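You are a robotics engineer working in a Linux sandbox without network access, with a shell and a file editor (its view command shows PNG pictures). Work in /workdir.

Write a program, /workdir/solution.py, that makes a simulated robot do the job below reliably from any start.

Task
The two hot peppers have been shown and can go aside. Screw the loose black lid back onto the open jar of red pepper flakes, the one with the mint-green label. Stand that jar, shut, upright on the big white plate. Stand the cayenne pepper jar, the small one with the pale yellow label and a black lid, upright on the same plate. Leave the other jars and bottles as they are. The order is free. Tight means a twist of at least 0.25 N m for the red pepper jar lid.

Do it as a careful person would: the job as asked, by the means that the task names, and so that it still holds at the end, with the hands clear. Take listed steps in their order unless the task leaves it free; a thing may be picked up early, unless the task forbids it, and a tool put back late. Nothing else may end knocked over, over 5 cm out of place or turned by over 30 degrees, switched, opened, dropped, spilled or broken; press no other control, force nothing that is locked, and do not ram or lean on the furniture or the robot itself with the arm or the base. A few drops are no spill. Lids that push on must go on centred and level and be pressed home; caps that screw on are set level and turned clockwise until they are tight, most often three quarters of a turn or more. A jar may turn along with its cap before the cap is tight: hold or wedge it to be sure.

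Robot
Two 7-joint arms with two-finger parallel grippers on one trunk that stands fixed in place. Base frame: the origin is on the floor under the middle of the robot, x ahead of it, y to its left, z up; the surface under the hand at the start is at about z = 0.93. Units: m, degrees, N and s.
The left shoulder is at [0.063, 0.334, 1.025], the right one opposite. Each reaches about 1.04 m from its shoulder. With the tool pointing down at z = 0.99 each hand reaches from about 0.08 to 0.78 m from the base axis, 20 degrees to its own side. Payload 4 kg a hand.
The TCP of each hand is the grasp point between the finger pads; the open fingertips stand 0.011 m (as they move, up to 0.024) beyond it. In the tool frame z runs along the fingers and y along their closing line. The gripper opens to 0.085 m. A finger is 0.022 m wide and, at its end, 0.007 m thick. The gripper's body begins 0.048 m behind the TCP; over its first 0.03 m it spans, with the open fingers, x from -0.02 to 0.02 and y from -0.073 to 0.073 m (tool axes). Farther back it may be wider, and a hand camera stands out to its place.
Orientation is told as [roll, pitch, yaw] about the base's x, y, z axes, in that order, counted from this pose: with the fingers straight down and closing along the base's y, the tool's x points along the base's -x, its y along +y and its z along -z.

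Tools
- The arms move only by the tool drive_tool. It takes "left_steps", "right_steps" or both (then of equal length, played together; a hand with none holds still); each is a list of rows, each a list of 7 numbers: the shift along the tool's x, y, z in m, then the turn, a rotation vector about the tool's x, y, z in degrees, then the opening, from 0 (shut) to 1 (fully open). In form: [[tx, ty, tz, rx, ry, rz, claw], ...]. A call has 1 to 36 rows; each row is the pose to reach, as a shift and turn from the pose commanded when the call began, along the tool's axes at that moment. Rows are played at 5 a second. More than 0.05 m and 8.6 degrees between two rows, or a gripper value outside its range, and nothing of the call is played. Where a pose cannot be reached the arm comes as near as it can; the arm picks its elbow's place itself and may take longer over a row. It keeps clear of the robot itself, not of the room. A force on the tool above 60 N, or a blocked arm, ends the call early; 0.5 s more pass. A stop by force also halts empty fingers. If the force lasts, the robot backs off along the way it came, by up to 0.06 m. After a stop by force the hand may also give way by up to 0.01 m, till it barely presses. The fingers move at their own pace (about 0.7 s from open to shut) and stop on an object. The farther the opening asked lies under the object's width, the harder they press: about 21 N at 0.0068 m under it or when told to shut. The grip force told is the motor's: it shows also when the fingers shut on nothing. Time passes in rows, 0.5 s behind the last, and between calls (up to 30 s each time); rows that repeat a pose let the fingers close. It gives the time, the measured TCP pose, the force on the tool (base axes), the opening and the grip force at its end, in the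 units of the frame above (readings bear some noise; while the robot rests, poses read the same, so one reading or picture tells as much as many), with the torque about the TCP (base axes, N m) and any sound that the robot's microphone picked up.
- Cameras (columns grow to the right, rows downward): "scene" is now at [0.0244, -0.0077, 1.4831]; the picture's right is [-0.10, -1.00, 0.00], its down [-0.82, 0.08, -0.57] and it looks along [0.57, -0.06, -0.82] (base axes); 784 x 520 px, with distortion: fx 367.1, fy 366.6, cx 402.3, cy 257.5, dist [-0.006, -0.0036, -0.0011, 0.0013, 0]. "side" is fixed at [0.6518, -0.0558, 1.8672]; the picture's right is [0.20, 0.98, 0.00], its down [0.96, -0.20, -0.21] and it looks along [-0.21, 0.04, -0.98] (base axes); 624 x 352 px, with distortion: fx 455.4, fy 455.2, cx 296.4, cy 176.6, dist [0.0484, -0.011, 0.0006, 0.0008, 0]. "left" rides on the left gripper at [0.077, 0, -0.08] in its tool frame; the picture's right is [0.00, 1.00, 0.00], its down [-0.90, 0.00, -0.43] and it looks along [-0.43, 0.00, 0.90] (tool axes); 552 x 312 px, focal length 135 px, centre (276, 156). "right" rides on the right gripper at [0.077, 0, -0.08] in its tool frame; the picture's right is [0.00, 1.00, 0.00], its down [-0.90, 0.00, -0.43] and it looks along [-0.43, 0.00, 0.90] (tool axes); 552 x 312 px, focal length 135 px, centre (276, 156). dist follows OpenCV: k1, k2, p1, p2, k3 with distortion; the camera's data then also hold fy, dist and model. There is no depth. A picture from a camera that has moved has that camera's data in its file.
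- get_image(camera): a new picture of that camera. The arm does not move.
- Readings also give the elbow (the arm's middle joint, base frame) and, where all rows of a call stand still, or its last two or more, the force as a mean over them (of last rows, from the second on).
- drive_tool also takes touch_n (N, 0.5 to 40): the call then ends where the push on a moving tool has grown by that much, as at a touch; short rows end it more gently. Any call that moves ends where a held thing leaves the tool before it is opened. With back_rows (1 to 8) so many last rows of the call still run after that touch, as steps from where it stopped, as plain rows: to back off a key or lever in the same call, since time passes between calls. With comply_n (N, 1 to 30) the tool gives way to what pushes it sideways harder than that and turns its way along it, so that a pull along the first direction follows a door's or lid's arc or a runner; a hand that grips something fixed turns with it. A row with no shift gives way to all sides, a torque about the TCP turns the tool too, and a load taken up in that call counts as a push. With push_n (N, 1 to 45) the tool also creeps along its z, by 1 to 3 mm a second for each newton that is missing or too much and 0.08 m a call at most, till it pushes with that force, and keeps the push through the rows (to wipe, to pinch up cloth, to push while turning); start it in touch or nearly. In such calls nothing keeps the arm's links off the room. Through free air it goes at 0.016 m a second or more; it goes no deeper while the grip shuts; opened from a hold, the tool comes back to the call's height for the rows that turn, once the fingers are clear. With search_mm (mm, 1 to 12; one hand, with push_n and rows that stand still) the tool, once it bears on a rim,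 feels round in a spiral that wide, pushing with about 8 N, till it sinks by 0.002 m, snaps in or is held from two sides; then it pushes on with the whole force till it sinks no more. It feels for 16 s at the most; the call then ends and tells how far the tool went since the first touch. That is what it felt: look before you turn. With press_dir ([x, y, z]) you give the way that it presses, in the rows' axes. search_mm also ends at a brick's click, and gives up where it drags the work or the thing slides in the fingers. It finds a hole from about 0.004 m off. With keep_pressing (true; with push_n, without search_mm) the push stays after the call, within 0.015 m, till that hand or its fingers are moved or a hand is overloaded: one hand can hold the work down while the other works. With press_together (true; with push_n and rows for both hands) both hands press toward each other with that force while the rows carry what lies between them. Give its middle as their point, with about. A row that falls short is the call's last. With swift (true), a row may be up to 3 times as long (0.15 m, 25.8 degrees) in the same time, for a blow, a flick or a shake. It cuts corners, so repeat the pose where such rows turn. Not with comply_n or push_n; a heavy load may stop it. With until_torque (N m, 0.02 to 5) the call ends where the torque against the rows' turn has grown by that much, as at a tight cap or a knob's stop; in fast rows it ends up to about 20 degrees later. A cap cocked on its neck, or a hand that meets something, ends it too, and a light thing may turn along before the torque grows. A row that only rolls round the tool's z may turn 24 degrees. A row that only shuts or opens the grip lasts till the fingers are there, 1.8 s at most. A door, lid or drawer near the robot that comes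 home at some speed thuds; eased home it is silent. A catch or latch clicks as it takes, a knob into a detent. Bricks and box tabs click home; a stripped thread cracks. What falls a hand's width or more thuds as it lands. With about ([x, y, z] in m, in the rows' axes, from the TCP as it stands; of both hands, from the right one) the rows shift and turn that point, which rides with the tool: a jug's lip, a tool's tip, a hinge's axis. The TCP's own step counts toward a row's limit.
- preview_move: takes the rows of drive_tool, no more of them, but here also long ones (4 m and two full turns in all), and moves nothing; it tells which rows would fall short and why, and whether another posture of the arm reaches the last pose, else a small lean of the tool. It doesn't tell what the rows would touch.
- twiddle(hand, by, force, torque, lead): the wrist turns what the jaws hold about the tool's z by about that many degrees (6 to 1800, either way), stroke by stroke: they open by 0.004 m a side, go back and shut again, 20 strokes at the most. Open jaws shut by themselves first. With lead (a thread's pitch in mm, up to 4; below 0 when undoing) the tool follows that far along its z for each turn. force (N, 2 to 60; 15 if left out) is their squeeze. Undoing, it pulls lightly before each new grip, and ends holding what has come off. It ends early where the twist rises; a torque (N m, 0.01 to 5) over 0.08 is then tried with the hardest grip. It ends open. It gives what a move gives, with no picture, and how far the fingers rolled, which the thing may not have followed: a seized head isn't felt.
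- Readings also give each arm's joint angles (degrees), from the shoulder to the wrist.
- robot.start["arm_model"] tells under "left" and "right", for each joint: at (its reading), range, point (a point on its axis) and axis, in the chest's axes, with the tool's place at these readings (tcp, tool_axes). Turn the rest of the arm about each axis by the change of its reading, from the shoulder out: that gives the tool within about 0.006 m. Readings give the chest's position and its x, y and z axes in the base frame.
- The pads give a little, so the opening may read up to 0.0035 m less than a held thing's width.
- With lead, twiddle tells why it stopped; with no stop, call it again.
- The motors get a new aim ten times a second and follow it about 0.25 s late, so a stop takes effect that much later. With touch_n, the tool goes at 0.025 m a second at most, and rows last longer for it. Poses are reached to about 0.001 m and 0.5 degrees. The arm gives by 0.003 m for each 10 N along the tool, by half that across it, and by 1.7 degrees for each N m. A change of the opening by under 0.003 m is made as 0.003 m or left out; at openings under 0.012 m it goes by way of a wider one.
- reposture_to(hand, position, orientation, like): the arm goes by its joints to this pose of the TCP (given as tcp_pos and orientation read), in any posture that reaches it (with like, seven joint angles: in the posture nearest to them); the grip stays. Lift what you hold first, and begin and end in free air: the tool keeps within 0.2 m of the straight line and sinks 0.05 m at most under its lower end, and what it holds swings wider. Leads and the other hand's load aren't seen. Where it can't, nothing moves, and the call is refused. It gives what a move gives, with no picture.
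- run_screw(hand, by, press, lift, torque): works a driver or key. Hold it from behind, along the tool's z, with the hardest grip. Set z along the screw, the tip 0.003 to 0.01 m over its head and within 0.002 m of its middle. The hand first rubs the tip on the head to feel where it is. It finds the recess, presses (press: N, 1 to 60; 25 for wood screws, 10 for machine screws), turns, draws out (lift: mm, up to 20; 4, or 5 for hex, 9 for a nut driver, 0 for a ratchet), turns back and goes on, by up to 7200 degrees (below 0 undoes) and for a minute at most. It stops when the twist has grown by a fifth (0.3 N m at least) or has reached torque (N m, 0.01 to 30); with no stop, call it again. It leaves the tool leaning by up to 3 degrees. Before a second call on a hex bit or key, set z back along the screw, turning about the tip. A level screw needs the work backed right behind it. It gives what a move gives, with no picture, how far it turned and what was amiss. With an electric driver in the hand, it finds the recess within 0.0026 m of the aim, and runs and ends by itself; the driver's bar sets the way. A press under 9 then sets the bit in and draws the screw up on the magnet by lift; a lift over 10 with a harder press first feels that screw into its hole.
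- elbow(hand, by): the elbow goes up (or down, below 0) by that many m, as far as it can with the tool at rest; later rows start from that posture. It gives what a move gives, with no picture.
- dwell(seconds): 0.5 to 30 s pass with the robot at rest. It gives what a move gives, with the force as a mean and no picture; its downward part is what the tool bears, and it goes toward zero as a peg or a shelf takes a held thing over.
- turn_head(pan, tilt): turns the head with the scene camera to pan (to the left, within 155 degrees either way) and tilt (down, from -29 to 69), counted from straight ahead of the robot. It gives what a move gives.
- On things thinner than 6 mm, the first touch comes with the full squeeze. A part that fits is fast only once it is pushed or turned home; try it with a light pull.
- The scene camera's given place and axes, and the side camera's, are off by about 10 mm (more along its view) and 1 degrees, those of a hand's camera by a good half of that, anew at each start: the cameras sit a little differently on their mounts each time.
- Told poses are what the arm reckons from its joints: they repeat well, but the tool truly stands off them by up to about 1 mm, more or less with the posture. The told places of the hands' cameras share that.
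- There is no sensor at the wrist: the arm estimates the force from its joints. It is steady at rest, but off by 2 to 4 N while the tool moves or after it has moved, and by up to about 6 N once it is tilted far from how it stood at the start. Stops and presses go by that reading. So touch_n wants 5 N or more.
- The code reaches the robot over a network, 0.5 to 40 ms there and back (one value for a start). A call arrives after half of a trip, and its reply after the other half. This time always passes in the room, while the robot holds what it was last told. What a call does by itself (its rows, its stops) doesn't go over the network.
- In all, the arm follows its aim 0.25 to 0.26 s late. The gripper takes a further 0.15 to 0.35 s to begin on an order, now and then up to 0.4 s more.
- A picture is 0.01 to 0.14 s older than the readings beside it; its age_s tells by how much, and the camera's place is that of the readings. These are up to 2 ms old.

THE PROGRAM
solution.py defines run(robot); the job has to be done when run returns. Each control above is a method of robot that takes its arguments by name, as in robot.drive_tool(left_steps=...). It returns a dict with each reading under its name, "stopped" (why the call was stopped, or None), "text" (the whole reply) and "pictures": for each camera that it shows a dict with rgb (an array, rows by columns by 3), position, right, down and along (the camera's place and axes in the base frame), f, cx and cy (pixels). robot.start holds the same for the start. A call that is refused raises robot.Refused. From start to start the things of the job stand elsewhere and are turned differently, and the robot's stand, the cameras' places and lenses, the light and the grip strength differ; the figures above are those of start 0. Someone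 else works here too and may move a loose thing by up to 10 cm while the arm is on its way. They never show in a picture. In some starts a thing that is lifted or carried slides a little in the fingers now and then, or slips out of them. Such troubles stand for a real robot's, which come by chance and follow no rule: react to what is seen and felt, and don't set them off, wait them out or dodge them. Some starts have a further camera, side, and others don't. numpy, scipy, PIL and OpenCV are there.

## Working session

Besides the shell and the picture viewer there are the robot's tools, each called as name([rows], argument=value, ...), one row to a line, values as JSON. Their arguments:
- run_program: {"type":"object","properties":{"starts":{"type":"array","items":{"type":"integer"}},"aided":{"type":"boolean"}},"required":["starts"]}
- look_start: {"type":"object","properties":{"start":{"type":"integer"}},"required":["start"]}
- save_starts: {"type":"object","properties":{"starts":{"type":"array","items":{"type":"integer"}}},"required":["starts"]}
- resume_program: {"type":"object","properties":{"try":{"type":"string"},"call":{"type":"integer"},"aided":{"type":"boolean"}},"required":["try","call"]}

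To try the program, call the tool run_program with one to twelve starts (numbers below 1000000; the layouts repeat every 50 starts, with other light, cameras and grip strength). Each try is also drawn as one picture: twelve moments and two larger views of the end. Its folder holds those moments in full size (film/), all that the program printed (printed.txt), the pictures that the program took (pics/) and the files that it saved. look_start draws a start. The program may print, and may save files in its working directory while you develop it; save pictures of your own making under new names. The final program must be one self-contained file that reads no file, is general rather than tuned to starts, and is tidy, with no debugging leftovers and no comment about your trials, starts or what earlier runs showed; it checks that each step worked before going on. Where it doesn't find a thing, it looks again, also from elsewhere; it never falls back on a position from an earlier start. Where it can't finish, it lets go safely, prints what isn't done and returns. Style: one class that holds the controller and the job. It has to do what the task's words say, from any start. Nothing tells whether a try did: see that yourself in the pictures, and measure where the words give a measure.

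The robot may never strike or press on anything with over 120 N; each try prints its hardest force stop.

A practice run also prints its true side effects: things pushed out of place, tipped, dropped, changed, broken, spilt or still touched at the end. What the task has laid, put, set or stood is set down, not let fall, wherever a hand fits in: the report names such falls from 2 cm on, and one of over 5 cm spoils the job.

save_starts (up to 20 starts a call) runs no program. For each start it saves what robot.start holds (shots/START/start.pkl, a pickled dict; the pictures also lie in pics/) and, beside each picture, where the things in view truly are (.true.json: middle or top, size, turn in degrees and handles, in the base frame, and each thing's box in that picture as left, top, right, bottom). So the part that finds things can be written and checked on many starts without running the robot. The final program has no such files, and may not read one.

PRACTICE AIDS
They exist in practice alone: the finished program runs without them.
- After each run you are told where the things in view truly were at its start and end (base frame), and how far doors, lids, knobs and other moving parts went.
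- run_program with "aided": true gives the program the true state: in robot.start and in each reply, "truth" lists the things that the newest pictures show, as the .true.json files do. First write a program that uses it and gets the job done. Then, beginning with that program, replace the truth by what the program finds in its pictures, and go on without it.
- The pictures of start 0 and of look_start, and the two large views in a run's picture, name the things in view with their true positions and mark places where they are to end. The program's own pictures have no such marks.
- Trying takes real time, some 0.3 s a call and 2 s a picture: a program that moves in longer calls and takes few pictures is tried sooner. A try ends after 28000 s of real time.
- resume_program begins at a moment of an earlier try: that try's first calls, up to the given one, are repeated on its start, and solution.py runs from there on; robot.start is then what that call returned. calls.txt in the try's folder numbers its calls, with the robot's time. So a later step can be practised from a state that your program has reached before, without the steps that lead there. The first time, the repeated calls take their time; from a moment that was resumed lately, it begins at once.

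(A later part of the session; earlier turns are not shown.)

```bash
cd /workdir && cat src/b_view.py src/c_find.py
```

```text
# ---------------------------------------------------------------- pictures

def make_view(camera, picture, mount, covers):
    """A picture with its camera. `mount` is the camera's shift and turn off its told place,
    and `covers` are the corners of the robot's parts that may hide something."""
    return SimpleNamespace(
        camera=camera, mount=mount, covers=covers, rgb=np.asarray(picture["rgb"], np.float32),
        told_place=np.asarray(picture["position"], float), dist=picture.get("dist"),
        told_axes=np.array([picture[key] for key in ("right", "down", "along")], float).T,
        focal=np.array([picture["f"], picture.get("fy", picture["f"])]),
        centre=np.array([picture["cx"], picture["cy"]]) - 0.5)


def seat_camera(view):
    """Work out the camera's true place and axes from its mount."""
    view.place = view.told_place + view.told_axes @ view.mount[:3]
    view.axes = view.told_axes @ Rotation.from_rotvec(view.mount[3:]).as_matrix()


def project(view, points):
    """Pixels of points; those behind the camera land far outside the picture."""
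    local = (points - view.place).astype(np.float32) @ view.axes.astype(np.float32)
    depth = np.maximum(local[..., 2], 1e-4)
    x, y = local[..., 0] / depth, local[..., 1] / depth
    if view.dist is not None:
        k1, k2, p1, p2, k3 = map(float, view.dist)
        x, y = np.clip(x, -2, 2), np.clip(y, -2, 2)
        r = x * x + y * y
        x, y = (x * k + 2 * p1 * x * y + p2 * (r + 2 * x * x),
                y * k + 2 * p2 * x * y + p1 * (r + 2 * y * y))
    return np.stack([x, y], -1) * view.focal + view.centre


def on_counter(view, pixels):
    """Where the rays through these pixels meet the counter's plane."""
    flat = (pixels - view.centre) / view.focal
    if view.dist is not None:
        flat = cv2.undistortPoints(flat[:, None], np.eye(3), np.asarray(view.dist, float))[:, 0]
    rays = np.c_[flat, np.ones(len(flat))] @ view.axes.T
    return view.place + rays * ((COUNTER - view.place[2]) / rays[:, 2])[:, None]


def read(image, pixels):
    """An image's values at these pixels; zero outside it."""
    flat = np.clip(pixels, -9, 9999).astype(np.float32).reshape(-1, 2)
    block = np.pad(flat, ((0, 256 - len(flat) % 256), (0, 0))).reshape(-1, 256, 2)
    values = cv2.remap(image, block, None, cv2.INTER_LINEAR).reshape((-1,) + image.shape[2:])
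    return values[:len(flat)].reshape(pixels.shape[:-1] + image.shape[2:])


def mask_robot(view, border):
    """Mark as clear all of the picture that the robot does not cover."""
    seat_camera(view)
    view.clear = np.ones(view.rgb.shape[:2], np.float32)
    for corners in view.covers:
        corners = corners[(corners - view.place) @ view.axes[:, 2] > 0.008]
        if len(corners):
            hull = cv2.convexHull(project(view, corners).round().astype(np.int32))
            cv2.fillConvexPoly(view.clear, hull, 0)
            cv2.polylines(view.clear, [hull], True, 0, 2 * border + 1)


def plan_view(view):
    """The picture laid onto the counter: its colours, its fine texture, and where they are of use."""
    points = grid(FINE)
    pixels = project(view, points)
    depth = (points - view.place) @ view.axes[:, 2]
    sharp = depth ** 2 / (view.place[2] - COUNTER) / view.focal[0] < 0.011
    rgb = cv2.GaussianBlur(read(view.rgb, pixels), (0, 0), 0.9)
    grey = np.log(rgb.mean(2) + 25)
    return SimpleNamespace(rgb=rgb, texture=grey - cv2.GaussianBlur(grey, (0, 0), 4),
                           seen=sharp & (read(view.clear, pixels) > 0.99))


def match_speckles(plans, reach, half=14):
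    """Patches of the counter that two views share: both views and the place in each."""
    points, margin, pairs = grid(FINE), half + reach, []
    for i, j in itertools.product(*(range(margin, n - margin, 24) for n in points.shape[:2])):
        wide = np.s_[i - margin:i + margin + 1, j - margin:j + margin + 1]
        patch = np.s_[i - half:i + half + 1, j - half:j + half + 1]
        seeing = [k for k, plan in enumerate(plans) if plan.seen[patch].all()]
        for a, b in zip(seeing, np.roll(seeing, 1 + (i + j) // 24 % max(1, len(seeing) - 1))):
            fit = cv2.matchTemplate(plans[b].texture[wide], plans[a].texture[patch], cv2.TM_CCOEFF_NORMED)
            u, v = np.unravel_index(fit.argmax(), fit.shape)
            if a != b and fit[u, v] > 0.65 and 0 < min(u, v) and max(u, v) < 2 * reach:
                du, dv = ((m[0] - m[2]) / (2 * (m[0] - 2 * m[1] + m[2]) - 1e-9)
                          for m in (fit[u - 1:u + 2, v], fit[u, v - 1:v + 2]))
                found = points[i, j] + FINE * np.r_[u - reach + du, v - reach + dv, 0]
                pairs.append(((a, b), (points[i, j], found)))
    return pairs


def calibrate(views, mounts):
    """Adjust the cameras' mounts till the counter's speckles coincide in all views."""
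    names = sorted(mounts)
    spread = np.concatenate([np.repeat((0.012, 0.018) if name == "scene" else (0.006, 0.01), 3)
                             for name in names])
    for reach in (12, 3):
        for view in views:
            mask_robot(view, 6)
        pairs = match_speckles([plan_view(view) for view in views], reach)
        if len(pairs) < 50:
            return False
        owners, spots = np.array([pair[0] for pair in pairs]), np.array([pair[1] for pair in pairs])
        pixels = [project(view, spots[owners == k]) for k, view in enumerate(views)]

        def misfit(values):
            for name, mount in zip(names, (values * spread).reshape(-1, 6)):
                mounts[name][:] = mount
            for k, view in enumerate(views):
                seat_camera(view)
                if len(pixels[k]):
                    spots[owners == k] = on_counter(view, pixels[k])
            return np.r_[(spots[:, 0, :2] - spots[:, 1, :2]).ravel() / 0.001, values]

        first = np.concatenate([mounts[name] for name in names]) / spread
        misfit(optimize.least_squares(misfit, first, loss="soft_l1", max_nfev=25).x)
    return True


def tints(colours):
    """How far red exceeds green and green exceeds blue, the counter's colour being (1, 1, 1)."""
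    size = colours.mean(-1) + 0.25
    return (colours[..., 0] - colours[..., 1]) / size, (colours[..., 1] - colours[..., 2]) / size


def bare_counter(views):
    """For each view, where it shows the bare counter: grey speckles that other views agree on.
    Also gives the counter's colour in each view."""
    def smooth(image):
        return cv2.GaussianBlur(image, (0, 0), 2.5)

    plans = [plan_view(view) for view in views]
    means = [smooth(plan.texture) for plan in plans]
    spreads = [np.sqrt(smooth(plan.texture ** 2) - mean ** 2 + 0.015 ** 2) for plan, mean in zip(plans, means)]
    alike = {}
    for a, b in itertools.combinations(range(len(views)), 2):
        if np.linalg.norm(views[a].place - views[b].place) > 0.08:
            shared = smooth(plans[a].texture * plans[b].texture) - means[a] * means[b]
            alike[a, b] = np.packbits(shared > 0.72 * spreads[a] * spreads[b], axis=1)

    def agreed(usable):
        votes = np.zeros((len(views),) + usable[0].shape, np.uint8)
        for (a, b), same in alike.items():
            both = np.unpackbits(same, axis=1) & usable[a] & usable[b]
            votes[a] += both
            votes[b] += both
        return [cv2.morphologyEx(np.uint8(vote >= 2), cv2.MORPH_OPEN, disc(2)) > 0 for vote in votes]

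    rough = agreed([plan.seen for plan in plans])
    whites = [np.median(plan.rgb[bare] if bare.any() else plan.rgb[plan.seen], 0)
              for plan, bare in zip(plans, rough)]
    greys = [np.abs(np.array(tints(plan.rgb / white)) + 0.005).max(0) < 0.06
             for plan, white in zip(plans, whites)]
    return agreed([plan.seen & grey for plan, grey in zip(plans, greys)]), whites


def carve(views, bares):
    """The counter's outline and the height of all that stands on it.

    Wherever no view shows the counter something may stand, as high as no line of sight to the
    bare counter passes through it."""
    sightings = np.sum(bares, 0)
    labels, _ = ndimage.label(sightings >= 3)
    sizes = np.bincount(labels.ravel())
    main = (labels > 0) & (sizes[labels] > 3000)
    outline = np.zeros(main.shape, np.uint8)
    cv2.fillConvexPoly(outline, cv2.convexHull(cv2.findNonZero(np.uint8(main))), 1)
    hidden = cv2.morphologyEx(np.uint8(sightings < 2) & outline, cv2.MORPH_OPEN, disc(3))
    inland = hidden & cv2.erode(outline, disc(14), borderValue=0)
    hidden = cv2.morphologyEx(hidden & cv2.dilate(inland, disc(14)), cv2.MORPH_CLOSE, disc(3))
    outline, hidden = outline[::2, ::2] > 0, hidden[::2, ::2] | hidden[1::2, 1::2] > 0
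    levels = np.arange(0, TALLEST, 0.005)
    points = grid(CELL)[hidden][:, None] + levels[:, None] * UP
    through = np.zeros(points.shape[:2], int)
    for view, bare in zip(views, bares):
        stretch = (view.place[2] - COUNTER) / (view.place[2] - COUNTER - levels)
        landing = view.place[:2] + (points[..., :2] - view.place[:2]) * stretch[:, None]
        core = cv2.erode(np.float32(bare), disc(1))
        through += read(core, ((landing - CORNER) / FINE - 0.5)[..., ::-1]) > 0.5
    solid = ndimage.binary_opening(through == 0, np.ones((1, 2)))
    gaps = np.cumsum(~solid, 1) - np.maximum.accumulate(np.cumsum(~solid, 1) * solid, 1)
    solid &= np.maximum.accumulate(gaps, 1) * 0.005 < 0.09
    height = np.zeros(hidden.shape, np.float32)
    height[hidden] = np.maximum((solid * (levels + 0.005)).max(1), 0.02)
    return outline, height


# ---------------------------------------------------------------- finding things

# What shows of a thing: colour, radius, lower and upper end, and whether its end face has that colour.
MINT_LABEL = ("mint", JAR_RADIUS, *LABEL, False)
YELLOW_LABEL = ("yellow", JAR_RADIUS, *LABEL, False)
LID_ON_JAR = ("black", LID_RADIUS, SHUT_HEIGHT - LID_HEIGHT, SHUT_HEIGHT, True)
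LOOSE_LID = ("black", LID_RADIUS, 0.0, LID_HEIGHT, True)
PLATE_RIM = ("white", PLATE_RADIUS, PLATE_HEIGHT - 0.001, PLATE_HEIGHT, True)


def make_thing(name, looks, radius, height, fit):
    """A round thing; `foot` is the middle of its underside and `axis` leads from there to its top.
    It counts as seen from that fit on."""
    return SimpleNamespace(name=name, looks=looks, radius=radius, height=height, fit=fit, foot=None, axis=UP)


def mark_colours(view, white):
    """Rate each pixel for the colours looked for; `white` is the counter's colour in this view."""
    def ramp(values, none, full):
        return np.clip((values - none) / (full - none), 0, 1)

    colours = cv2.GaussianBlur(view.rgb, (0, 0), 0.6) / np.float32(white)
    warm, yellow = tints(colours)
    light = colours.mean(2)
    bright = ramp(light, 0.95, 1.2) * ramp(np.hypot(warm + 0.04, yellow + 0.01), 0.16, 0.1)
    view.colours = {
        "mint": ramp(warm, -0.03, -0.14) * ramp(warm, -0.36, -0.28) * ramp(np.abs(yellow), 0.15, 0.09)
        * ramp(light, 0.3, 0.55),
        "yellow": ramp(yellow, 0.04, 0.14) * ramp(yellow, 0.33, 0.25) * ramp(np.abs(warm - 0.01), 0.18, 0.1)
        * ramp(light, 0.4, 0.65),
        "black": ramp(light + 2.3 * (warm + yellow), 0.85, 0.42) * ramp(np.hypot(warm + 0.03, yellow + 0.02), 0.16, 0.08),
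        "white": cv2.GaussianBlur(cv2.morphologyEx(bright, cv2.MORPH_OPEN, disc(5)), (0, 0), 1.5)}


def outline_fit(view, look, feet, axes, blur):
    """For each place, how much better the look's colour holds inside its outline than outside,
    and how much this view has to say about it."""
    colour, radius, low, high, faced = look
    toward = view.place - feet - axes * (low + high) / 2
    along = (toward * axes).sum(1, keepdims=True)
    front = unit(toward - along * axes)
    edge = np.arccos(np.minimum(1, radius / ((toward * front).sum(1, keepdims=True) + 1e-9)))
    far, near = np.where(along > 0, low, high), np.where(along > 0, high, low)
    arc, side = np.linspace(0, 1, 10, endpoint=False), np.linspace(0, 1, 5, endpoint=False)
    back = 2 * np.pi - 2 * edge if faced else -2 * edge
    angles = np.c_[edge * (2 * arc - 1), edge + 0 * side, edge + back * arc, -edge + 0 * side][..., None]
    heights = np.c_[far + 0 * arc, far + (near - far) * side, near + 0 * arc, near + (far - near) * side]
    corners = project(view, feet[:, None] + heights[..., None] * axes[:, None] + radius * (
        np.cos(angles) * front[:, None] + np.sin(angles) * np.cross(axes, front)[:, None]))
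    sides = np.roll(corners, -1, 1) - corners
    lengths, middles = np.linalg.norm(sides, axis=-1), corners + sides / 2
    area = (middles[..., 0] * sides[..., 1]).sum(1)
    outward = unit(sides)[..., ::-1] * (1, -1) * np.sign(area)[:, None, None]
    around = lengths.sum(1) + 1e-6
    thickness = np.abs(area) / around
    offset = np.maximum(1.3, max(blur, radius / 15) * view.focal[0] / np.linalg.norm(toward, axis=1))
    core, inside, outside = (middles + outward * shift[:, None, None] for shift in (-thickness, -offset, offset))
    shown = lengths * (read(view.clear, inside) > 0.99) * (read(view.clear, outside) > 0.99)
    rating = view.colours[colour]
    contrast = 0.7 * read(rating, inside) + 0.3 * read(rating, core) - read(rating, outside)
    fit = (contrast * shown).sum(1) / np.maximum(shown.sum(1), 0.6 * around)
    return fit, np.clip(thickness / 2 - 0.6, 0, 2) * shown.sum(1) / around


def fit_thing(views, looks, feet, axes, blur):
    """How well the thing fits at each place: its looks' fit, for which the better views count more."""
    axes = np.broadcast_to(axes, feet.shape)
    total = 0
    for look, share in zip(looks, (1.0, 0.6)):
        fits, says = np.array([outline_fit(view, look, feet, axes, blur) for view in views]).swapaxes(0, 1)
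        says = says * (np.clip(fits, 0, 1) ** 2 + 0.02)
        total = total + share * (fits * says).sum(0) / (says.sum(0) + 0.005 * len(views))
    return total / (1.0, 1.6)[len(looks) - 1]


def refine(views, looks, foot, axis, reach=0.006):
    """The best place near a given one at the same height, and its fit."""
    while True:
        steps = np.linspace(-reach, reach, 7)
        feet = foot + combine(steps, steps, [0])
        fits = fit_thing(views, looks, feet, axis, max(0.002, reach / 3))
        foot = feet[fits.argmax()]
        reach /= 3
        if reach < 0.0005:
            return foot, fits.max()


def refine_lying(views, looks, foot, axis):
    """The best place and direction of a lying jar near given ones, and their fit."""
    middle, heading = foot + axis * np.mean(LABEL), np.degrees(np.arctan2(axis[1], axis[0]))
    axes = level(heading + np.arange(-12, 13, 3))
    found = [refine(views, looks, middle - axis * np.mean(LABEL), axis) for axis in axes]
    best = np.argmax([fit for _, fit in found])
    return found[best][0], axes[best], found[best][1]


def likely_cells(views, look, allowed, count):
    """Those of the allowed cells over which the views show a patch of the look's colour."""
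    colour, radius, low, high, _ = look
    points = grid(CELL) + UP * min(0.04, (low + high) / 2)
    amount, seen = 0, len(views) / 8
    for view in views:
        pixels = project(view, points)
        clear = read(view.clear, pixels)
        amount, seen = amount + read(view.colours[colour], pixels) * clear, seen + clear
    near, wide = (ndimage.gaussian_filter(amount / seen, k * radius / CELL) for k in (0.4, 1.4))
    return grid(CELL)[allowed][np.argsort((wide - near)[allowed])[:count]].astype(float)


def upright(thing):
    return thing.axis[2] > 0.7


def apart(one, other):
    """Level distance between places."""
    return np.linalg.norm(one[..., :2] - other[..., :2], axis=-1)


def thing_points(thing):
    """Points on a thing's surface."""
    first = unit(np.cross(thing.axis, (0.6, 0.8, 0.01)))
    ring = level(np.arange(0, 360, 30))[:, :2] @ np.array([first, np.cross(thing.axis, first)])
    heights = np.linspace(0, thing.height, int(thing.height / 0.02) + 2)
    return thing.foot + (heights[:, None, None] * thing.axis + thing.radius * ring).reshape(-1, 3)


def distance_map(thing):
    """How far each cell lies from the thing's outline on the counter; below zero under it."""
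    offsets = (grid(CELL) - thing.foot)[..., :2]
    if upright(thing):
        return np.linalg.norm(offsets, axis=-1) - thing.radius
    along = offsets @ unit(thing.axis[:2])
    across = np.abs(offsets @ unit(np.cross(thing.axis, UP)[:2]))
    return np.maximum(across - thing.radius, np.abs(along - thing.height / 2) - thing.height / 2)
```

```bash
cd /workdir && cat src/d_plan.py
```

```text
# ---------------------------------------------------------------- paths and grips

FAST, SLOW, CAREFUL = 0.04, 0.016, 0.01     # the way made in one row
SNUG, ROOMY = 0.005, 0.02                   # the room kept beside things
LIFT = 0.007                                # how high a thing is carried over what lies under it
OPENING = 0.064
HEADINGS = np.arange(-165, 166, 15)
JAR_GRIPS = {75: 0.055, 60: 0.06, 45: 0.07, 25: 0.078, 0: 0.079}    # the grip's height at each tilt
LID_GRIP = 0.024                            # the TCP over the edge of a lid that is gripped from above
LID_SEATED = 0.093                          # the height of that edge on the jar, before the first turn
FLIP_TILTS = (55, -35)
STROKE = 40                                 # the turning hand keeps this near the holding hand's heading
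HOVER = 0.022                               # how high above that the lid is brought
TWIST_FELT, TWIST_ENOUGH, TWIST_ASKED = 0.12, 0.38, 0.55    # N m


@contextlib.contextmanager
def supposing(record, **values):
    """For planning: give some fields of a record other values for a while."""
    before = {name: getattr(record, name) for name in values}
    vars(record).update(values)
    try:
        yield
    finally:
        vars(record).update(before)


def rows_along(path, step):
    """Poses for the rows that play a path: at most `step` apart, and lingering at its bends."""
    moves = np.diff(path[:, :3], axis=0)
    swings, tilts, rolls = np.diff(path[:, 3:], axis=0).T
    shared = np.minimum(*(swings * rolls * np.cos(np.radians(ends)) for ends in (path[:-1, 4], path[1:, 4])))
    turns = np.sqrt(swings ** 2 + tilts ** 2 + rolls ** 2 - 2 * shared + 1e-9)
    lengths = np.linalg.norm(moves, axis=1)
    along = (unit(moves[:-1]) * unit(moves[1:])).sum(1)
    bends = np.minimum(1 - along, 1) * 1.5 * (np.minimum(lengths[:-1], lengths[1:]) > 0.002)
    efforts = np.maximum(lengths / step, turns / min(7, 350 * step))
    times = np.cumsum(np.c_[np.r_[0, bends], efforts].ravel())
    ticks = np.linspace(0, times[-1], int(times[-1]) + 2)[1:]
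    return np.stack([np.interp(ticks, times, column) for column in np.repeat(path, 2, 0)[1:-1].T], 1)


def between(starts, ends, count):
    """Straight paths of that many poses from the starts to the ends."""
    starts, ends = np.atleast_2d(starts)[:, None], np.atleast_2d(ends)[:, None]
    return starts + (ends - starts) * np.linspace(0, 1, count)[:, None]


def shifted(pose, shift):
    return pose + np.r_[shift, 0, 0, 0]


def widen(heights, margin):
    """The z that keeps this margin from everything on a map of heights."""
    heights = cv2.dilate(heights, disc(margin / CELL))
    return COUNTER + heights + min(margin, 0.015) * (heights > 0)


def lowest(poses, body, ceiling):
    """The lowest z of the TCP at which the body's points stay above a map, for each pose."""
    flat = poses.reshape(-1, 6)
    result = []
    for part in np.array_split(flat, len(flat) // 1500 + 1):
        points = body.astype(np.float32) @ tool_axes(part).astype(np.float32).transpose(0, 2, 1)
        points[..., :2] += part[:, None, :2].astype(np.float32)
        result.append((lookup(ceiling, points) - points[..., 2]).max(1))
    return np.concatenate(result).reshape(poses.shape[:-1])


def stamp_arm(heights, pose, pivots):
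    """A map of heights with an arm added to it."""
    hand = hand_points(OPENING) @ tool_axes(pose).T + pose[:3]
    for points, reach in ((hand, 0.01), (link_points(pivots) + 0.05 * UP, 0.06)):
        cells = np.floor((points[:, :2] - CORNER) / CELL).astype(int)
        inside = ((cells >= 0) & (cells < heights.shape)).all(1)
        layer = np.zeros_like(heights)
        np.maximum.at(layer, tuple(cells[inside].T), points[inside, 2] - COUNTER)
        heights = np.maximum(heights, cv2.dilate(layer, disc(reach / CELL)))
    return heights


def hop(paths, needed):
    """Paths that rise from their first pose, keep above the needed z and sink to their last."""
    needed = ndimage.maximum_filter1d(needed, 3, axis=1)
    raised = paths.copy()
    raised[..., 2] = np.minimum(np.maximum.accumulate(needed, 1), np.maximum.accumulate(needed[:, ::-1], 1)[:, ::-1])
    return np.concatenate([paths[:, :1], raised, paths[:, -1:]], 1)


def strain(arm, joints, pivots, shortfall, ceiling, robot):
    """A cost for postures: infinite where the arm falls short, or its links come near the map or near
    the points of the rest of the robot."""
    spare = np.degrees(np.minimum(joints - arm.limits[:, 0], arm.limits[:, 1] - joints))
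    spare[..., 3] = np.minimum(spare[..., 3], np.degrees(joints[..., 3]) / 2.5)
    links = link_points(pivots)[..., 2:, :]
    room = np.minimum(links[..., 2] - 0.045 - lookup(ceiling, links), KDTree(robot).query(links)[0] - 0.125).min(-1)
    cost = 0.02 * np.maximum(0, 14 - spare.min(-1)) + 5 * np.maximum(0, 0.04 - room)
    return np.where((shortfall < 0.003) & (spare.min(-1) > 2) & (room > 0), cost, np.inf)


def lid_grip(tilt):
    """From the middle of a lying lid's underside to the TCP: how far back and how far up."""
    sin, cos = np.sin(np.radians(abs(tilt))), np.cos(np.radians(tilt))
    tip = tip_reach(2 * LID_RADIUS)
    return np.sign(tilt) * max(0, tip * sin - 0.011 * cos), tip * cos + 0.011 * sin + LID_GRIP - tip


def lid_pose(foot, heading, tilt):
    back, up = lid_grip(tilt)
    return np.r_[foot - back * level(heading) + up * UP, heading, tilt, 0]


def grips_on(thing):
    """The poses in which a thing can be gripped, and a cost for each."""
    if thing.name == "lid":
        choices = combine(HEADINGS, (0, 30, 50))
        return np.array([lid_pose(thing.foot, *choice) for choice in choices]), choices[:, 1] / 200
    if not upright(thing):
        heading = np.degrees(np.arctan2(thing.axis[1], thing.axis[0]))
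        choices = combine((heading, heading - 360 * np.sign(heading)), (-15, -30, -45))
        point = thing.foot + 0.06 * thing.axis + 0.004 * UP
        return np.array([np.r_[point, choice, 0] for choice in choices]), -choices[:, 1] / 200
    choices = combine(HEADINGS, JAR_GRIPS, (0, 0.006))
    poses = [np.r_[thing.foot + (JAR_GRIPS[tilt] + higher) * UP, heading, tilt, 0] for heading, tilt, higher in choices]
    return np.array(poses), (1 - choices[:, 1] / 75) ** 2 + 10 * choices[:, 2]


def distinct(poses, costs):
    """Indices of the poses of finite cost, the cheapest first, without those much like a cheaper one."""
    chosen = []
    for k in np.argsort(costs)[:np.isfinite(costs).sum()]:
        if not any(abs(poses[k, 3] - poses[j, 3]) < 20 and poses[k, 4] == poses[j, 4] for j in chosen):
            chosen.append(k)
    return chosen


def turning_path(foot, heading):
    """The turning hand's poses at a jar that stands at `foot`: above it, down on it, and through a stroke."""
    return np.array([np.r_[foot + (LID_SEATED + LID_GRIP + higher) * UP, heading + turn, 0, 0]
                     for higher, turn in ((HOVER, 0), (0, 0), (0, -STROKE), (0, STROKE))])


def hold_of(thing, tcp, axes):
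    """The thing as it sits between the fingers, in the tool frame. `bias` is the change in its seat
    that the hand's camera seems to show when there is none; `trail` is the way it has been carried."""
    return SimpleNamespace(**{**vars(thing), "foot": (thing.foot - tcp) @ axes * (1, 0, 1),
                              "axis": unit(thing.axis @ axes * (1, 0, 1)), "bias": np.zeros(3), "trail": []})


def reseated(hold, changes):
    """Foot and axis of a held thing after each change: a slide along its axis, one across it, and a lean."""
    leans = Rotation.from_euler("y", changes[:, 2:], degrees=True)
    feet = hold.foot + changes[:, :2] @ np.array([hold.axis, np.cross((0, 1, 0), hold.axis)])
    return leans.apply(feet), leans.apply(hold.axis)


def setting_down(hold, spots, headings):
    """The poses that stand a held thing upright on the spots, for all spots and headings."""
    tilt = np.degrees(np.arctan2(hold.axis[0], -hold.axis[2]))
    poses = np.array([np.r_[spot, heading, tilt, 0] for spot in spots for heading in headings])
    poses[:, :3] -= tool_axes(poses) @ hold.foot
    return poses
```

```bash
cd /workdir && sed -n 1,480p src/e_job.py
```

```text
# ---------------------------------------------------------------- the controller

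class PepperJob:
    """The robot's controller and the job that it does. A step that fails raises RuntimeError."""

    def __init__(self, robot):
        self.robot = robot
        self.reading = robot.start
        chest = np.array(self.reading["chest position"])
        self.arms = {hand: make_arm(robot.start["arm_model"][hand], chest) for hand in HANDS}
        self.opening = dict.fromkeys(HANDS, FULL_OPENING)
        self.held = {}                  # for each hand, the thing in it and how that sits there
        self.mounts = {camera: np.zeros(6) for camera in HANDS + ("scene",)}
        self.balance = {}               # the counter's hue in each camera
        self.counter = self.clutter = None
        self.plate = make_thing("plate", [PLATE_RIM], PLATE_RADIUS, PLATE_HEIGHT, 0.35)
        self.pepper = make_thing("red pepper jar", [MINT_LABEL], JAR_RADIUS, SHUT_HEIGHT, 0.33)
        self.cayenne = make_thing("cayenne jar", [YELLOW_LABEL, LID_ON_JAR], JAR_RADIUS, SHUT_HEIGHT, 0.35)
        self.lid = make_thing("lid", [LOOSE_LID], LID_RADIUS, LID_HEIGHT, 0.6)
        self.lid_up = True              # None after a fall, till the lid has been felt
        self.lid_on = self.tight = False
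        self.last_grip = None           # the hand and pose of the grip begun last
        self.mishaps = []               # the grips after which something went wrong

    # ------------------------------------------------------------ readings and moves

    def frame(self, hand):
        """The measured TCP and tool axes."""
        turned = Rotation.from_euler("xyz", self.reading[hand + "_orientation"], degrees=True)
        return np.array(self.reading[hand + "_tcp_pos"]), turned.as_matrix() @ FINGERS_DOWN

    def pose(self, hand):
        tcp, axes = self.frame(hand)
        angles = np.arctan2([axes[0, 1], axes[2, 0]], [-axes[1, 1], -axes[2, 2]])
        return np.r_[tcp, np.degrees(angles), 0]

    def joints(self, hand):
        return np.radians(self.reading[hand + "_joint angles"])

    def pivots(self, hand):
        return forward(self.arms[hand], self.joints(hand)[None])[2][0]

    def width(self, hand):
        return self.reading[hand + "_width"]

    def torque(self, hand):
        """The torque about the vertical that a hand feels."""
        return self.reading[hand + "_wrist_torque"][2]

    def steps(self, hand, poses):
        """The robot's rows for these poses, counted from the measured pose."""
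        tcp, axes = self.frame(hand)
        turns = Rotation.from_matrix(axes.T @ tool_axes(poses)).as_rotvec(degrees=True)
        claw = np.full(len(poses), self.opening[hand] / FULL_OPENING)
        return {hand + "_steps": np.c_[(poses[:, :3] - tcp) @ axes, turns, claw].tolist()}

    def drive(self, rows, **options):
        """Play equally many poses for one or both hands; tell whether all were reached."""
        for first in range(0, max(map(len, rows.values())), 24):
            steps = {}
            for hand, poses in rows.items():
                steps.update(self.steps(hand, poses[first:first + 24]))
            self.reading = self.robot.drive_tool(**steps, **options)
            if self.reading["stopped"] or "out of reach" in self.reading["text"]:
                return False
        return True

    def nearest(self, hand, poses):
        """That of the poses which is nearest to the measured one."""
        return poses[(np.abs(self.steps(hand, poses)[hand + "_steps"])[:, :6] @ np.repeat((200, 1), 3)).argmin()]

    def glide(self, paths):
        """Take one or both hands along their paths through free air; give the poses that they have got to."""
        rows = {hand: rows_along(np.array(path), FAST) for hand, path in paths.items()}
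        count = max(map(len, rows.values()))
        self.drive({hand: np.pad(poses, ((0, count - len(poses)), (0, 0)), "edge") for hand, poses in rows.items()})
        return {hand: self.nearest(hand, np.vstack([paths[hand][0], rows[hand]])) for hand in paths}

    def slide(self, hand, poses, step=SLOW, **options):
        """Go from the present pose through these; tell whether the last was reached."""
        return self.drive({hand: rows_along(np.vstack([self.pose(hand), poses]), step)}, **options)

    def move(self, hand, poses, step=SLOW):
        if not self.slide(hand, poses, step):
            raise RuntimeError(f"the {hand} hand did not get where it was sent")

    def settle(self, hand, pose):
        """Make up for what the arm has fallen short of a pose."""
        for _ in range(2):
            if np.linalg.norm(self.pose(hand)[:3] - pose[:3]) > 0.0006:
                self.move(hand, pose)

    def set_opening(self, hand, width):
        if self.opening[hand] != width:
            self.opening[hand] = width
            self.reading = self.robot.drive_tool(**{hand + "_steps": [[0] * 6 + [width / FULL_OPENING]] * 2})

    def lower(self, hand, pose, beyond):
        """Sink straight down to a pose and that far beyond it; tell whether something bore the hand."""
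        for height, step in ((0.005, 0.005), (-beyond, 0.0015)):
            if self.pose(hand)[2] > pose[2] + height + 0.001:
                if not self.slide(hand, shifted(pose, height * UP), step, touch_n=6):
                    return True
        return False

    # ------------------------------------------------------------ looking

    def view(self, camera, picture=None):
        """A new picture as a view, with the robot's parts that may hide something in it."""
        covers = []
        cube = combine(*[(-0.045, 0.045)] * 3)
        for hand in HANDS:
            (tcp, axes), pivots = self.frame(hand), self.pivots(hand)
            parts = [part.reshape(-1, 3) @ axes.T + tcp for part in hand_parts(self.width(hand))]
            links = [np.r_[pivots[a] + cube, pivots[b] + cube] for a, b in ((1, 3), (3, 5), (5, 6))]
            covers += parts[:7] if hand == camera else parts + links
        picture = picture or self.robot.get_image(camera=camera)["pictures"][camera]
        return make_view(camera, picture, self.mounts[camera], covers)

    def look(self, *cameras):
        """New views from calibrated cameras, their colours rated."""
        views = [self.view(camera) for camera in cameras]
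        bare = grid(CELL)[self.counter & (self.heights() == 0)]
        for view in views:
            mask_robot(view, 2)
            pixels = project(view, bare)
            light = read(view.rgb, pixels).mean(1)[read(view.clear, pixels) > 0.99]
            mark_colours(view, self.balance[view.camera] * np.median(light if len(light) > 200 else view.rgb))
        return views

    def lookout(self, hand, x, y, roll=0):
        """A pose above all things on the counter, in line with the shoulder."""
        out = np.array([x, y]) - self.arms[hand].pivots[1, :2]
        heading = np.degrees(np.arctan2(out[1], out[0]))
        tilt = np.interp(np.linalg.norm(out), (0.3, 0.6, 0.83), (12, 30, 55))
        return np.array([x, y, COUNTER + TALLEST + 0.075, heading, tilt, roll])

    def rest(self, hand):
        return self.lookout(hand, 0.42, 0.6 * SIDE[hand])

    def square_elbow(self, hand, pose):
        """Go to a pose in line with the shoulder with the elbow in that line too, if it has wandered off."""
        if abs(self.joints(hand)[2]) > 0.5 or apart(self.frame(hand)[0], pose) > 0.01:
            like = [-SIDE[hand] * pose[3], 10, 0, 60, 0, 100, SIDE[hand] * pose[5]]
            with contextlib.suppress(self.robot.Refused):
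                self.reading = self.robot.reposture_to(hand=hand, position=pose[:3].tolist(),
                                                       orientation=orientation(pose), like=list(map(float, like)))

    def unfold(self, hand):
        """Lift a hand, which starts pointing down, straight up over all things; give its pose there."""
        tcp, axes = self.frame(hand)
        top = self.lookout(hand, *tcp[:2])
        wrist = SIDE[hand] * np.degrees(self.joints(hand)[6])
        roll = wrist + (top[3] - np.degrees(np.arctan2(axes[1, 0], axes[0, 0])) - wrist + 180) % 360 - 180
        top[5] = np.clip(roll, -150, 150)
        path = [np.r_[tcp[:2], z, top[3], 0, roll] for z in (tcp[2], max(tcp[2], top[2] - 0.1))]
        reached = self.glide({hand: path + [top]})[hand]
        self.square_elbow(hand, top)
        return self.nearest(hand, np.array([reached, top]))

    def sweep(self, poses):
        """Views from all over the counter. The hands go side by side from these poses to their rests."""
        views = []
        ways = {hand: np.sign(poses[hand][5]) or SIDE[hand] for hand in HANDS}
        for row, (x, roll) in enumerate(((0.3, 125), (0.5, 50), (0.82, 0), (0.66, 0), (0.36, 0))):
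            for y in (0.09, 0.27, 0.45)[::-1 if row % 2 else 1]:
                poses = self.glide({hand: [poses[hand], self.lookout(hand, x, y - offset, roll * ways[hand])]
                                         for hand, offset in zip(HANDS, (0, 0.54))})
                views += [self.view(hand) for hand in HANDS]
        self.glide({hand: [poses[hand], self.rest(hand)] for hand in HANDS})
        for hand in HANDS:
            self.square_elbow(hand, self.rest(hand))
        return views + [self.view("scene")]

    def survey(self, views):
        """Map the counter and find the things of the job; the first survey calibrates the cameras."""
        if self.clutter is None and not calibrate(views, self.mounts):
            raise RuntimeError("the counter was not made out")
        for view in views:
            mask_robot(view, 3)
        bares, whites = bare_counter(views)
        for view, white in zip(views, whites):
            mark_colours(view, white)
        for camera in self.mounts:
            hues = [white / white.mean() for view, white in zip(views, whites) if view.camera == camera]
            self.balance[camera] = np.median(hues, 0)
        self.counter, heights = carve(views, bares)
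        for thing in self.loose_things():
            if not self.locate(thing, views, self.counter, thing.fit):
                thing.foot = None
        if self.lid.foot is None and self.pepper.foot is not None and not self.lid_on:
            self.lid_on = fit_thing(views, [LID_ON_JAR], self.pepper.foot[None], self.pepper.axis, 0.003)[0] > 0.5
        for thing in self.placed_things():
            heights[distance_map(thing) < (0.03 if thing is self.plate else 0.012)] = 0
        heights *= cv2.dilate(cv2.morphologyEx(np.uint8(heights > 0), cv2.MORPH_OPEN, disc(2)), disc(1.5))
        self.clutter = heights if self.clutter is None else np.minimum(heights, self.clutter)
        dbg('survey', self.reading['time'], {c: np.r_[m[:3] * 1000, np.degrees(m[3:])].round(1).tolist() for c, m in self.mounts.items()})  #dbg

    def locate(self, thing, views, allowed, needed):
        """Search these cells for a thing; if it shows with the needed fit, note where it stands or lies."""
        feet = likely_cells(views, thing.looks[0], allowed, 1200)
        if thing is not self.plate:
            feet[:, 2] = self.ground(feet)
        fits = fit_thing(views, thing.looks, feet, UP, 0.004)
        (foot, fit), axis = refine(views, thing.looks, feet[fits.argmax()], UP), UP
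        if thing.height == SHUT_HEIGHT and fit < thing.fit + 0.12:
            axes = np.tile(level(np.arange(0, 360, 15)), (200, 1))
            feet = np.repeat(feet[:200], 24, 0)[:len(axes)] + JAR_RADIUS * UP - np.mean(LABEL) * axes
            best = fit_thing(views, thing.looks, feet, axes, 0.005).argmax()
            lying = refine_lying(views, thing.looks, feet[best], axes[best])
            if lying[2] > fit:
                foot, axis, fit = lying
        dbg('  locate', thing.name, foot, axis, round(fit, 2))  #dbg
        if fit > needed:
            thing.foot, thing.axis = foot, axis
        return fit > needed

    def confirm(self, thing, views, closely=False):
        """Tell whether the views show a thing where it was or within a hand's breadth of there.
        Its place is kept unless it has been moved, or is seen closely."""
        unmoved = fit_thing(views, thing.looks, thing.foot[None], thing.axis, 0.003)[0]
        foot, fit = refine(views, thing.looks, thing.foot, thing.axis, 0.009)
        dbg('  confirm', thing.name, [v.camera for v in views], foot, round(fit, 2), round(unmoved, 2))  #dbg
        steady = apart(foot, thing.foot) < 0.006
        if not (steady and fit > thing.fit):
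            nearby = self.counter & (apart(grid(CELL), thing.foot) < 0.15)
            if self.locate(thing, views, nearby, max(thing.fit + 0.12, unmoved + 0.25, fit - 0.05)):
                return True
        seen = fit > (0.8 * thing.fit if steady else thing.fit + 0.1)
        if seen and closely:
            thing.foot = foot
        return seen

    def anything_moved(self, views):
        """Check the places of the plate and the jars that are not in a hand."""
        moved = False
        for view, (hand, (_, hold)) in itertools.product(views, self.held.items()):
            tcp, axes = self.frame(hand)
            view.covers.append(tcp + thing_points(hold) @ axes.T)
            mask_robot(view, 2)
        for thing in self.placed_things():
            if thing is not self.lid and all(thing is not held for held, _ in self.held.values()):
                before = thing.foot
                moved |= self.confirm(thing, views) and apart(thing.foot, before) > 0.014
        return moved

    # ------------------------------------------------------------ the map

    def loose_things(self):
        return [self.plate, self.pepper, self.cayenne] + ([] if self.lid_on else [self.lid])

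    def placed_things(self):
        return [thing for thing in self.loose_things() if thing.foot is not None]

    def plate_heights(self, places):
        if self.plate.foot is None:
            return np.zeros(places.shape[:-1])
        radii = (PLATE_WELL, PLATE_WELL + 0.02, PLATE_RADIUS - 0.01, PLATE_RADIUS)
        return np.interp(apart(places, self.plate.foot), radii, (PLATE_FLOOR, 0.017, PLATE_HEIGHT, PLATE_HEIGHT), right=0)

    def ground(self, places):
        return COUNTER + self.plate_heights(places)

    def heights(self, without=None, hand=None):
        """Heights over the counter of all but one thing; for a hand, also of the other arm."""
        heights = np.maximum(self.clutter, self.plate_heights(grid(CELL))).astype(np.float32)
        for thing in self.placed_things():
            if thing is not without and thing is not self.plate:
                top = thing.foot[2] - COUNTER + (thing.height if upright(thing) else thing.radius)
                heights = np.maximum(heights, np.float32(top) * (distance_map(thing) < 0.001))
        return stamp_arm(heights, self.pose(OTHER[hand]), self.pivots(OTHER[hand])) if hand else heights

    def free_spots(self, thing, room):
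        """Spots on the counter with that much room round them, and a cost for each, the best first."""
        open_space = ndimage.distance_transform_edt(self.heights(thing) == 0) * CELL
        inland = ndimage.distance_transform_edt(np.pad(self.counter, 1))[1:-1, 1:-1] * CELL
        costs = (2 * apart(grid(CELL), thing.foot) + 4 * np.maximum(0, room + 0.04 - open_space)
                 + 4 * np.maximum(0, 0.16 - inland))[::5, ::5]
        usable = ((open_space > room) & (inland > 0.06))[::5, ::5]
        order = np.argsort(costs[usable])
        return grid(CELL)[::5, ::5][usable][order].astype(float), costs[usable][order]

    def plate_spots(self, jar):
        """Spots for a jar in the plate's well. The first jar leaves the nearer side to the second."""
        other = self.cayenne if jar is self.pepper else self.pepper
        spots = self.plate.foot + PLATE_FLOOR * UP + 0.039 * level(np.arange(0, 360, 30))
        if other.foot is None:
            return spots, np.zeros(len(spots))
        if apart(other.foot, self.plate.foot) < PLATE_RADIUS:
            spots = np.r_[spots, [self.plate.foot + PLATE_FLOOR * UP]]
        room = apart(spots, other.foot)
        usable = room > min(0.07, room.max() - 0.003)
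        return spots[usable], 4 * (room.max() - room[usable])

    def served(self, jar):
        return (jar.foot is not None and self.plate.foot is not None and upright(jar)
                and apart(jar.foot, self.plate.foot) < PLATE_WELL - 0.012)

    # ------------------------------------------------------------ planning

    def strains(self, hand, joints, paths, heights):
        """The joints and the cost of the posture at each pose of the paths."""
        joints, pivots, shortfall = follow(self.arms[hand], joints, paths)
        robot = np.r_[TRUNK, link_points(self.pivots(OTHER[hand]))]
        return joints, strain(self.arms[hand], joints, pivots, shortfall, widen(heights, 0.045), robot)

    def weigh(self, hand, poses, heights, start=None):
        """A cost for holding the open hand in each pose, infinite where it cannot be, and the joints there."""
        pose, joints = start or (self.pose(hand), self.joints(hand))
        costs, postures = np.zeros(len(poses)), np.zeros((len(poses), 7))
        near = np.linalg.norm(poses[:, :3] - 0.31 * tool_axes(poses)[..., 2] - self.arms[hand].pivots[1], axis=1) < 0.74
        costs[~near] = np.inf
        for margin, price in ((SNUG, np.inf), (0.01, 0.3), (ROOMY, 0.15)):
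            free = np.flatnonzero(np.isfinite(costs))
            if not len(free):
                return costs, postures
            costs[free[lowest(poses[free], hand_points(OPENING), widen(heights, margin)) > poses[free, 2]]] += price
        paths = np.pad(between(pose, poses[free], 12), ((0, 0), (0, 2), (0, 0)), "edge")
        postures[free], strains = (part[:, -1] for part in self.strains(hand, joints, paths, heights))
        costs[free] += strains
        for other, grip in self.mishaps:
            costs += 0.3 * (other == hand) * (np.abs(poses - grip)[:, :5] < (0.02, 0.02, 0.02, 20, 10)).all(1)
        return costs, postures

    def routes(self, hand, goal, heights, hold=None, start=None, limit=np.inf):
        """Paths to a goal with their costs, the best first. They go straight or by one turning point.
        An empty hand keeps above the jars; a held thing is kept as low as can be."""
        pose, joints = start or (self.pose(hand), self.joints(hand))
        spills = hold is not None and hold.name == self.pepper.name and not self.lid_on
        if hold is None:
            body, dear = hand_points(self.opening[hand], 0.025), 0
            ceiling = np.maximum(widen(heights, ROOMY), COUNTER + SHUT_HEIGHT + 0.015)
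        else:
            body, dear = np.r_[hand_points(2 * hold.radius, 0.022), thing_points(hold)], 120 if spills else 25
            ceiling = widen(heights, SNUG) + LIFT
        inland = cv2.erode(np.uint8(self.counter), disc(10))
        middle = (pose + goal) / 2
        offsets = np.linspace(-0.24, 0.24, 9)
        turns = np.unique(np.round((goal[3] - middle[3]) * np.array([-1, 0, 1]) / 10)) * 10
        tilts = (0, 25) if hold is None or hold.name == self.lid.name else (0,)
        found = []
        for detours in (np.zeros((1, 6)), combine(offsets, offsets, [0], turns, tilts, [0])):
            paths = np.concatenate([between(pose, middle + detours, 20), between(middle + detours, goal, 20)[:, 1:]], 1)
            needed = lowest(paths, body, ceiling)
            paths = hop(paths, np.maximum(needed, paths[..., 2]) if hold is None else needed)
            moves = np.diff(paths, axis=1)
            lengths = np.linalg.norm(moves[..., :3], axis=-1) + 0.002 * np.linalg.norm(moves[..., 3:], axis=-1)
            rates = 1 + dear * np.maximum(0, paths[:, 1:, 2] - min(pose[2], goal[2]) - LIFT)
            if hold is not None:
                rates += 4 * (1 - lookup(inland, paths[:, 1:]))
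                rates += 3 * (lowest(paths[:, 1:], body, widen(heights, 0.015)) > paths[:, 1:, 2] + 0.004)
            costs = (lengths * rates).sum(1)
            order = np.argsort(costs)
            order = order[costs[order] < limit]
            for batch in np.array_split(order[:240], 4):
                if len(batch):
                    dense = np.concatenate([between(paths[batch, 0], paths[batch, 1], 5), paths[batch, 2:-2],
                                            between(paths[batch, -2], paths[batch, -1], 5)], 1)
                    totals = costs[batch] + self.strains(hand, joints, dense, heights)[1][:, 1:].max(1) / 2
                    found += [(total, paths[k]) for total, k in zip(totals, batch) if np.isfinite(total)]
                    if np.isfinite(totals).any():
                        break
            if found and found[0][0] < 1.25 * np.linalg.norm((goal - pose) * (1, 1, 1, 0.002, 0.002, 0)) + 0.25:
                break
        return sorted(found, key=lambda route: route[0])

    def best_delivery(self, hand, hold, spots, prices, heights, start=None, limit=np.inf):
        """The cost and the paths of the best way to stand a held thing on one of the spots."""
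        pose = start[0] if start else self.pose(hand)
        headings = np.r_[pose[3], HEADINGS]
        goals = setting_down(hold, spots, headings)
        costs = self.weigh(hand, goals, heights, start)[0] + np.repeat(prices, len(headings))
        guesses = costs + apart(goals, pose) + 0.002 * np.abs(goals[:, 3] - pose[3])
        best = limit, []
        for k in np.argsort(guesses)[:3]:
            if guesses[k] < best[0] - 0.15:
                routes = self.routes(hand, goals[k], heights, hold, start, best[0] - costs[k])
                if routes and costs[k] + routes[0][0] < best[0]:
                    best = costs[k] + routes[0][0], [path for _, path in routes]
        return best

    def best_grip(self, thing, spots, prices, limit):
        """The hand and grip that bring a thing to one of the spots at the least cost, or None."""
        grips, prices_of_grips = grips_on(thing)
        choices = []
        for hand in HANDS:
            heights = self.heights(thing, hand)
            costs, postures = self.weigh(hand, grips, heights)
            costs += prices_of_grips
            choices += [(costs[k], hand, grips[k], postures[k], heights) for k in distinct(grips, costs)]
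        best = None
        nearest = (prices + apart(spots, thing.foot)).min()
        for count, (cost, hand, grip, joints, heights) in enumerate(sorted(choices, key=lambda choice: choice[0])):
            if cost + nearest > limit - 0.3 or count >= (8 if best else 30):
                break
            hold = hold_of(thing, grip[:3], tool_axes(grip))
            rest, paths = self.best_delivery(hand, hold, spots, prices, heights, (grip, joints), limit - cost)
            if paths and self.rehearse(hand, thing, np.vstack([grip, paths[0]])):
                best, limit = (hand, grip), cost + rest
                dbg('  option', hand, grip, round(cost, 2), round(rest, 2), 'to', paths[0][-1], 'rise', round(paths[0][:, 2].max() - grip[2], 3))  #dbg
        return best

    def view_pose(self, hand, grip):
        """A pose back from a grip, above the jars, from which the camera sees what is to be gripped."""
        heights = self.heights(hand=hand)
        backs = np.array([0.14, 0.11, 0.08, 0.05, 0.02])
        poses = np.array([shifted(grip, -back * tool_axes(grip)[:, 2]) for back in backs])
        ceiling = np.maximum(widen(heights, ROOMY), COUNTER + SHUT_HEIGHT + 0.015)
        poses[:, 2] = np.maximum(poses[:, 2], lowest(poses, hand_points(OPENING), ceiling) + 0.003)
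        costs = self.weigh(hand, poses, heights)[0] + 3 * (poses[:, 2] - backs)
        return poses[costs.argmin()] if np.isfinite(costs.min()) else None

    def within_reach(self, hand, path):
        """Tell whether the robot itself finds all of a path within reach."""
        rows = rows_along(path, FAST)
        rows = rows[np.unique(np.linspace(0, len(rows) - 1, 36).round().astype(int))]
        try:
            return hand + " hand would fall short" not in self.robot.preview_move(**self.steps(hand, rows))
        except self.robot.Refused:
            return False

    def rehearse(self, hand, thing, path):
        """Check that the hand can come to a thing, go along a path with it, and lift off at the end.
        If so, give the readings that the robot would have at the end of the path."""
        first = self.view_pose(hand, path[0])
        routes = [] if first is None else self.routes(hand, first, self.heights(hand=hand))
        if not routes:
            return None
        whole = np.vstack([routes[0][1], path, shifted(path[-1], 0.06 * UP)])
        rows = rows_along(whole[:-1], FAST)
        (joints,), strains = self.strains(hand, self.joints(hand), np.r_[rows, between(*whole[-2:], 3)[0]][None],
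                                          self.heights(thing, hand))
        dbg('  rehearse', hand, path[0], strains.max().round(2))  #dbg
        if not (np.isfinite(strains).all() and self.within_reach(hand, whole)):
            return None
        return {**self.reading, hand + "_tcp_pos": path[-1, :3], hand + "_orientation": orientation(path[-1]),
                hand + "_joint angles": np.degrees(joints[len(rows)])}

    def holding_grips(self, foot):
        """Grips that hold a jar at `foot` while the other hand turns its lid: rough cost, hand and pose."""
        heights = self.heights(self.pepper)
        holds = np.array([np.r_[foot + (JAR_GRIPS[75] + higher) * UP, heading, 75, 0]
                          for higher in (0, 0.005) for heading in HEADINGS])
        turns = np.array([np.r_[foot + (LID_SEATED + LID_GRIP + higher) * UP, heading, 0, 0]
                          for higher in (-0.004, HOVER + 0.01) for heading in HEADINGS])
        choices = []
        for hand, turner in OTHER.items():
            turning, postures = self.weigh(turner, turns, heights)
            turning = ndimage.maximum_filter1d(turning.reshape(2, -1).max(0), 7, mode="constant", cval=np.inf)
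            if np.isfinite(turning.min()):
                holding, joints = self.weigh(hand, holds, heights)
                own = link_points(forward(self.arms[hand], joints)[2])
                other = link_points(forward(self.arms[turner], np.tile(postures[:len(HEADINGS)], (2, 1)))[2])
                room = np.linalg.norm(own[:, :, None] - other[:, None], axis=-1).min((1, 2))
                costs = holding + np.tile(turning, 2) + 10 * (holds[:, 2] - holds[0, 2])
                costs += np.where(room > 0.15, 5 * np.maximum(0, 0.24 - room), np.inf)
                choices += [(costs[k], hand, holds[k]) for k in distinct(holds, costs)]
        return sorted(choices, key=lambda choice: choice[0])

    def best_capping(self, foot):
        """The best rehearsed way to cap the jar at `foot`. It costs more if the lid must be shifted first."""
        best = SimpleNamespace(cost=np.inf)
        with supposing(self.pepper, foot=foot, axis=UP):
            for cost, holder, grip in self.holding_grips(foot)[:8]:
                reading = cost < best.cost - 0.25 and self.rehearse(holder, self.pepper, grip[None])
                if not reading:
                    continue
                with supposing(self, reading=reading):
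                    fetching = np.inf if self.lid_on else self.best_fetch(OTHER[holder], grip[3])[0]
                    lid_ready = self.lid_on or fetching < np.inf
                    if fetching == np.inf and self.rehearse(OTHER[holder], None, turning_path(foot, grip[3])):
                        fetching = 0 if self.lid_on else 1
                dbg('  capping at', foot, holder, grip[3], round(cost, 2), round(fetching, 2))  #dbg
                if cost + fetching < best.cost:
                    best = SimpleNamespace(cost=cost + fetching, holder=holder, grip=grip, reading=reading,
                                           lid_ready=lid_ready)
        return best
```

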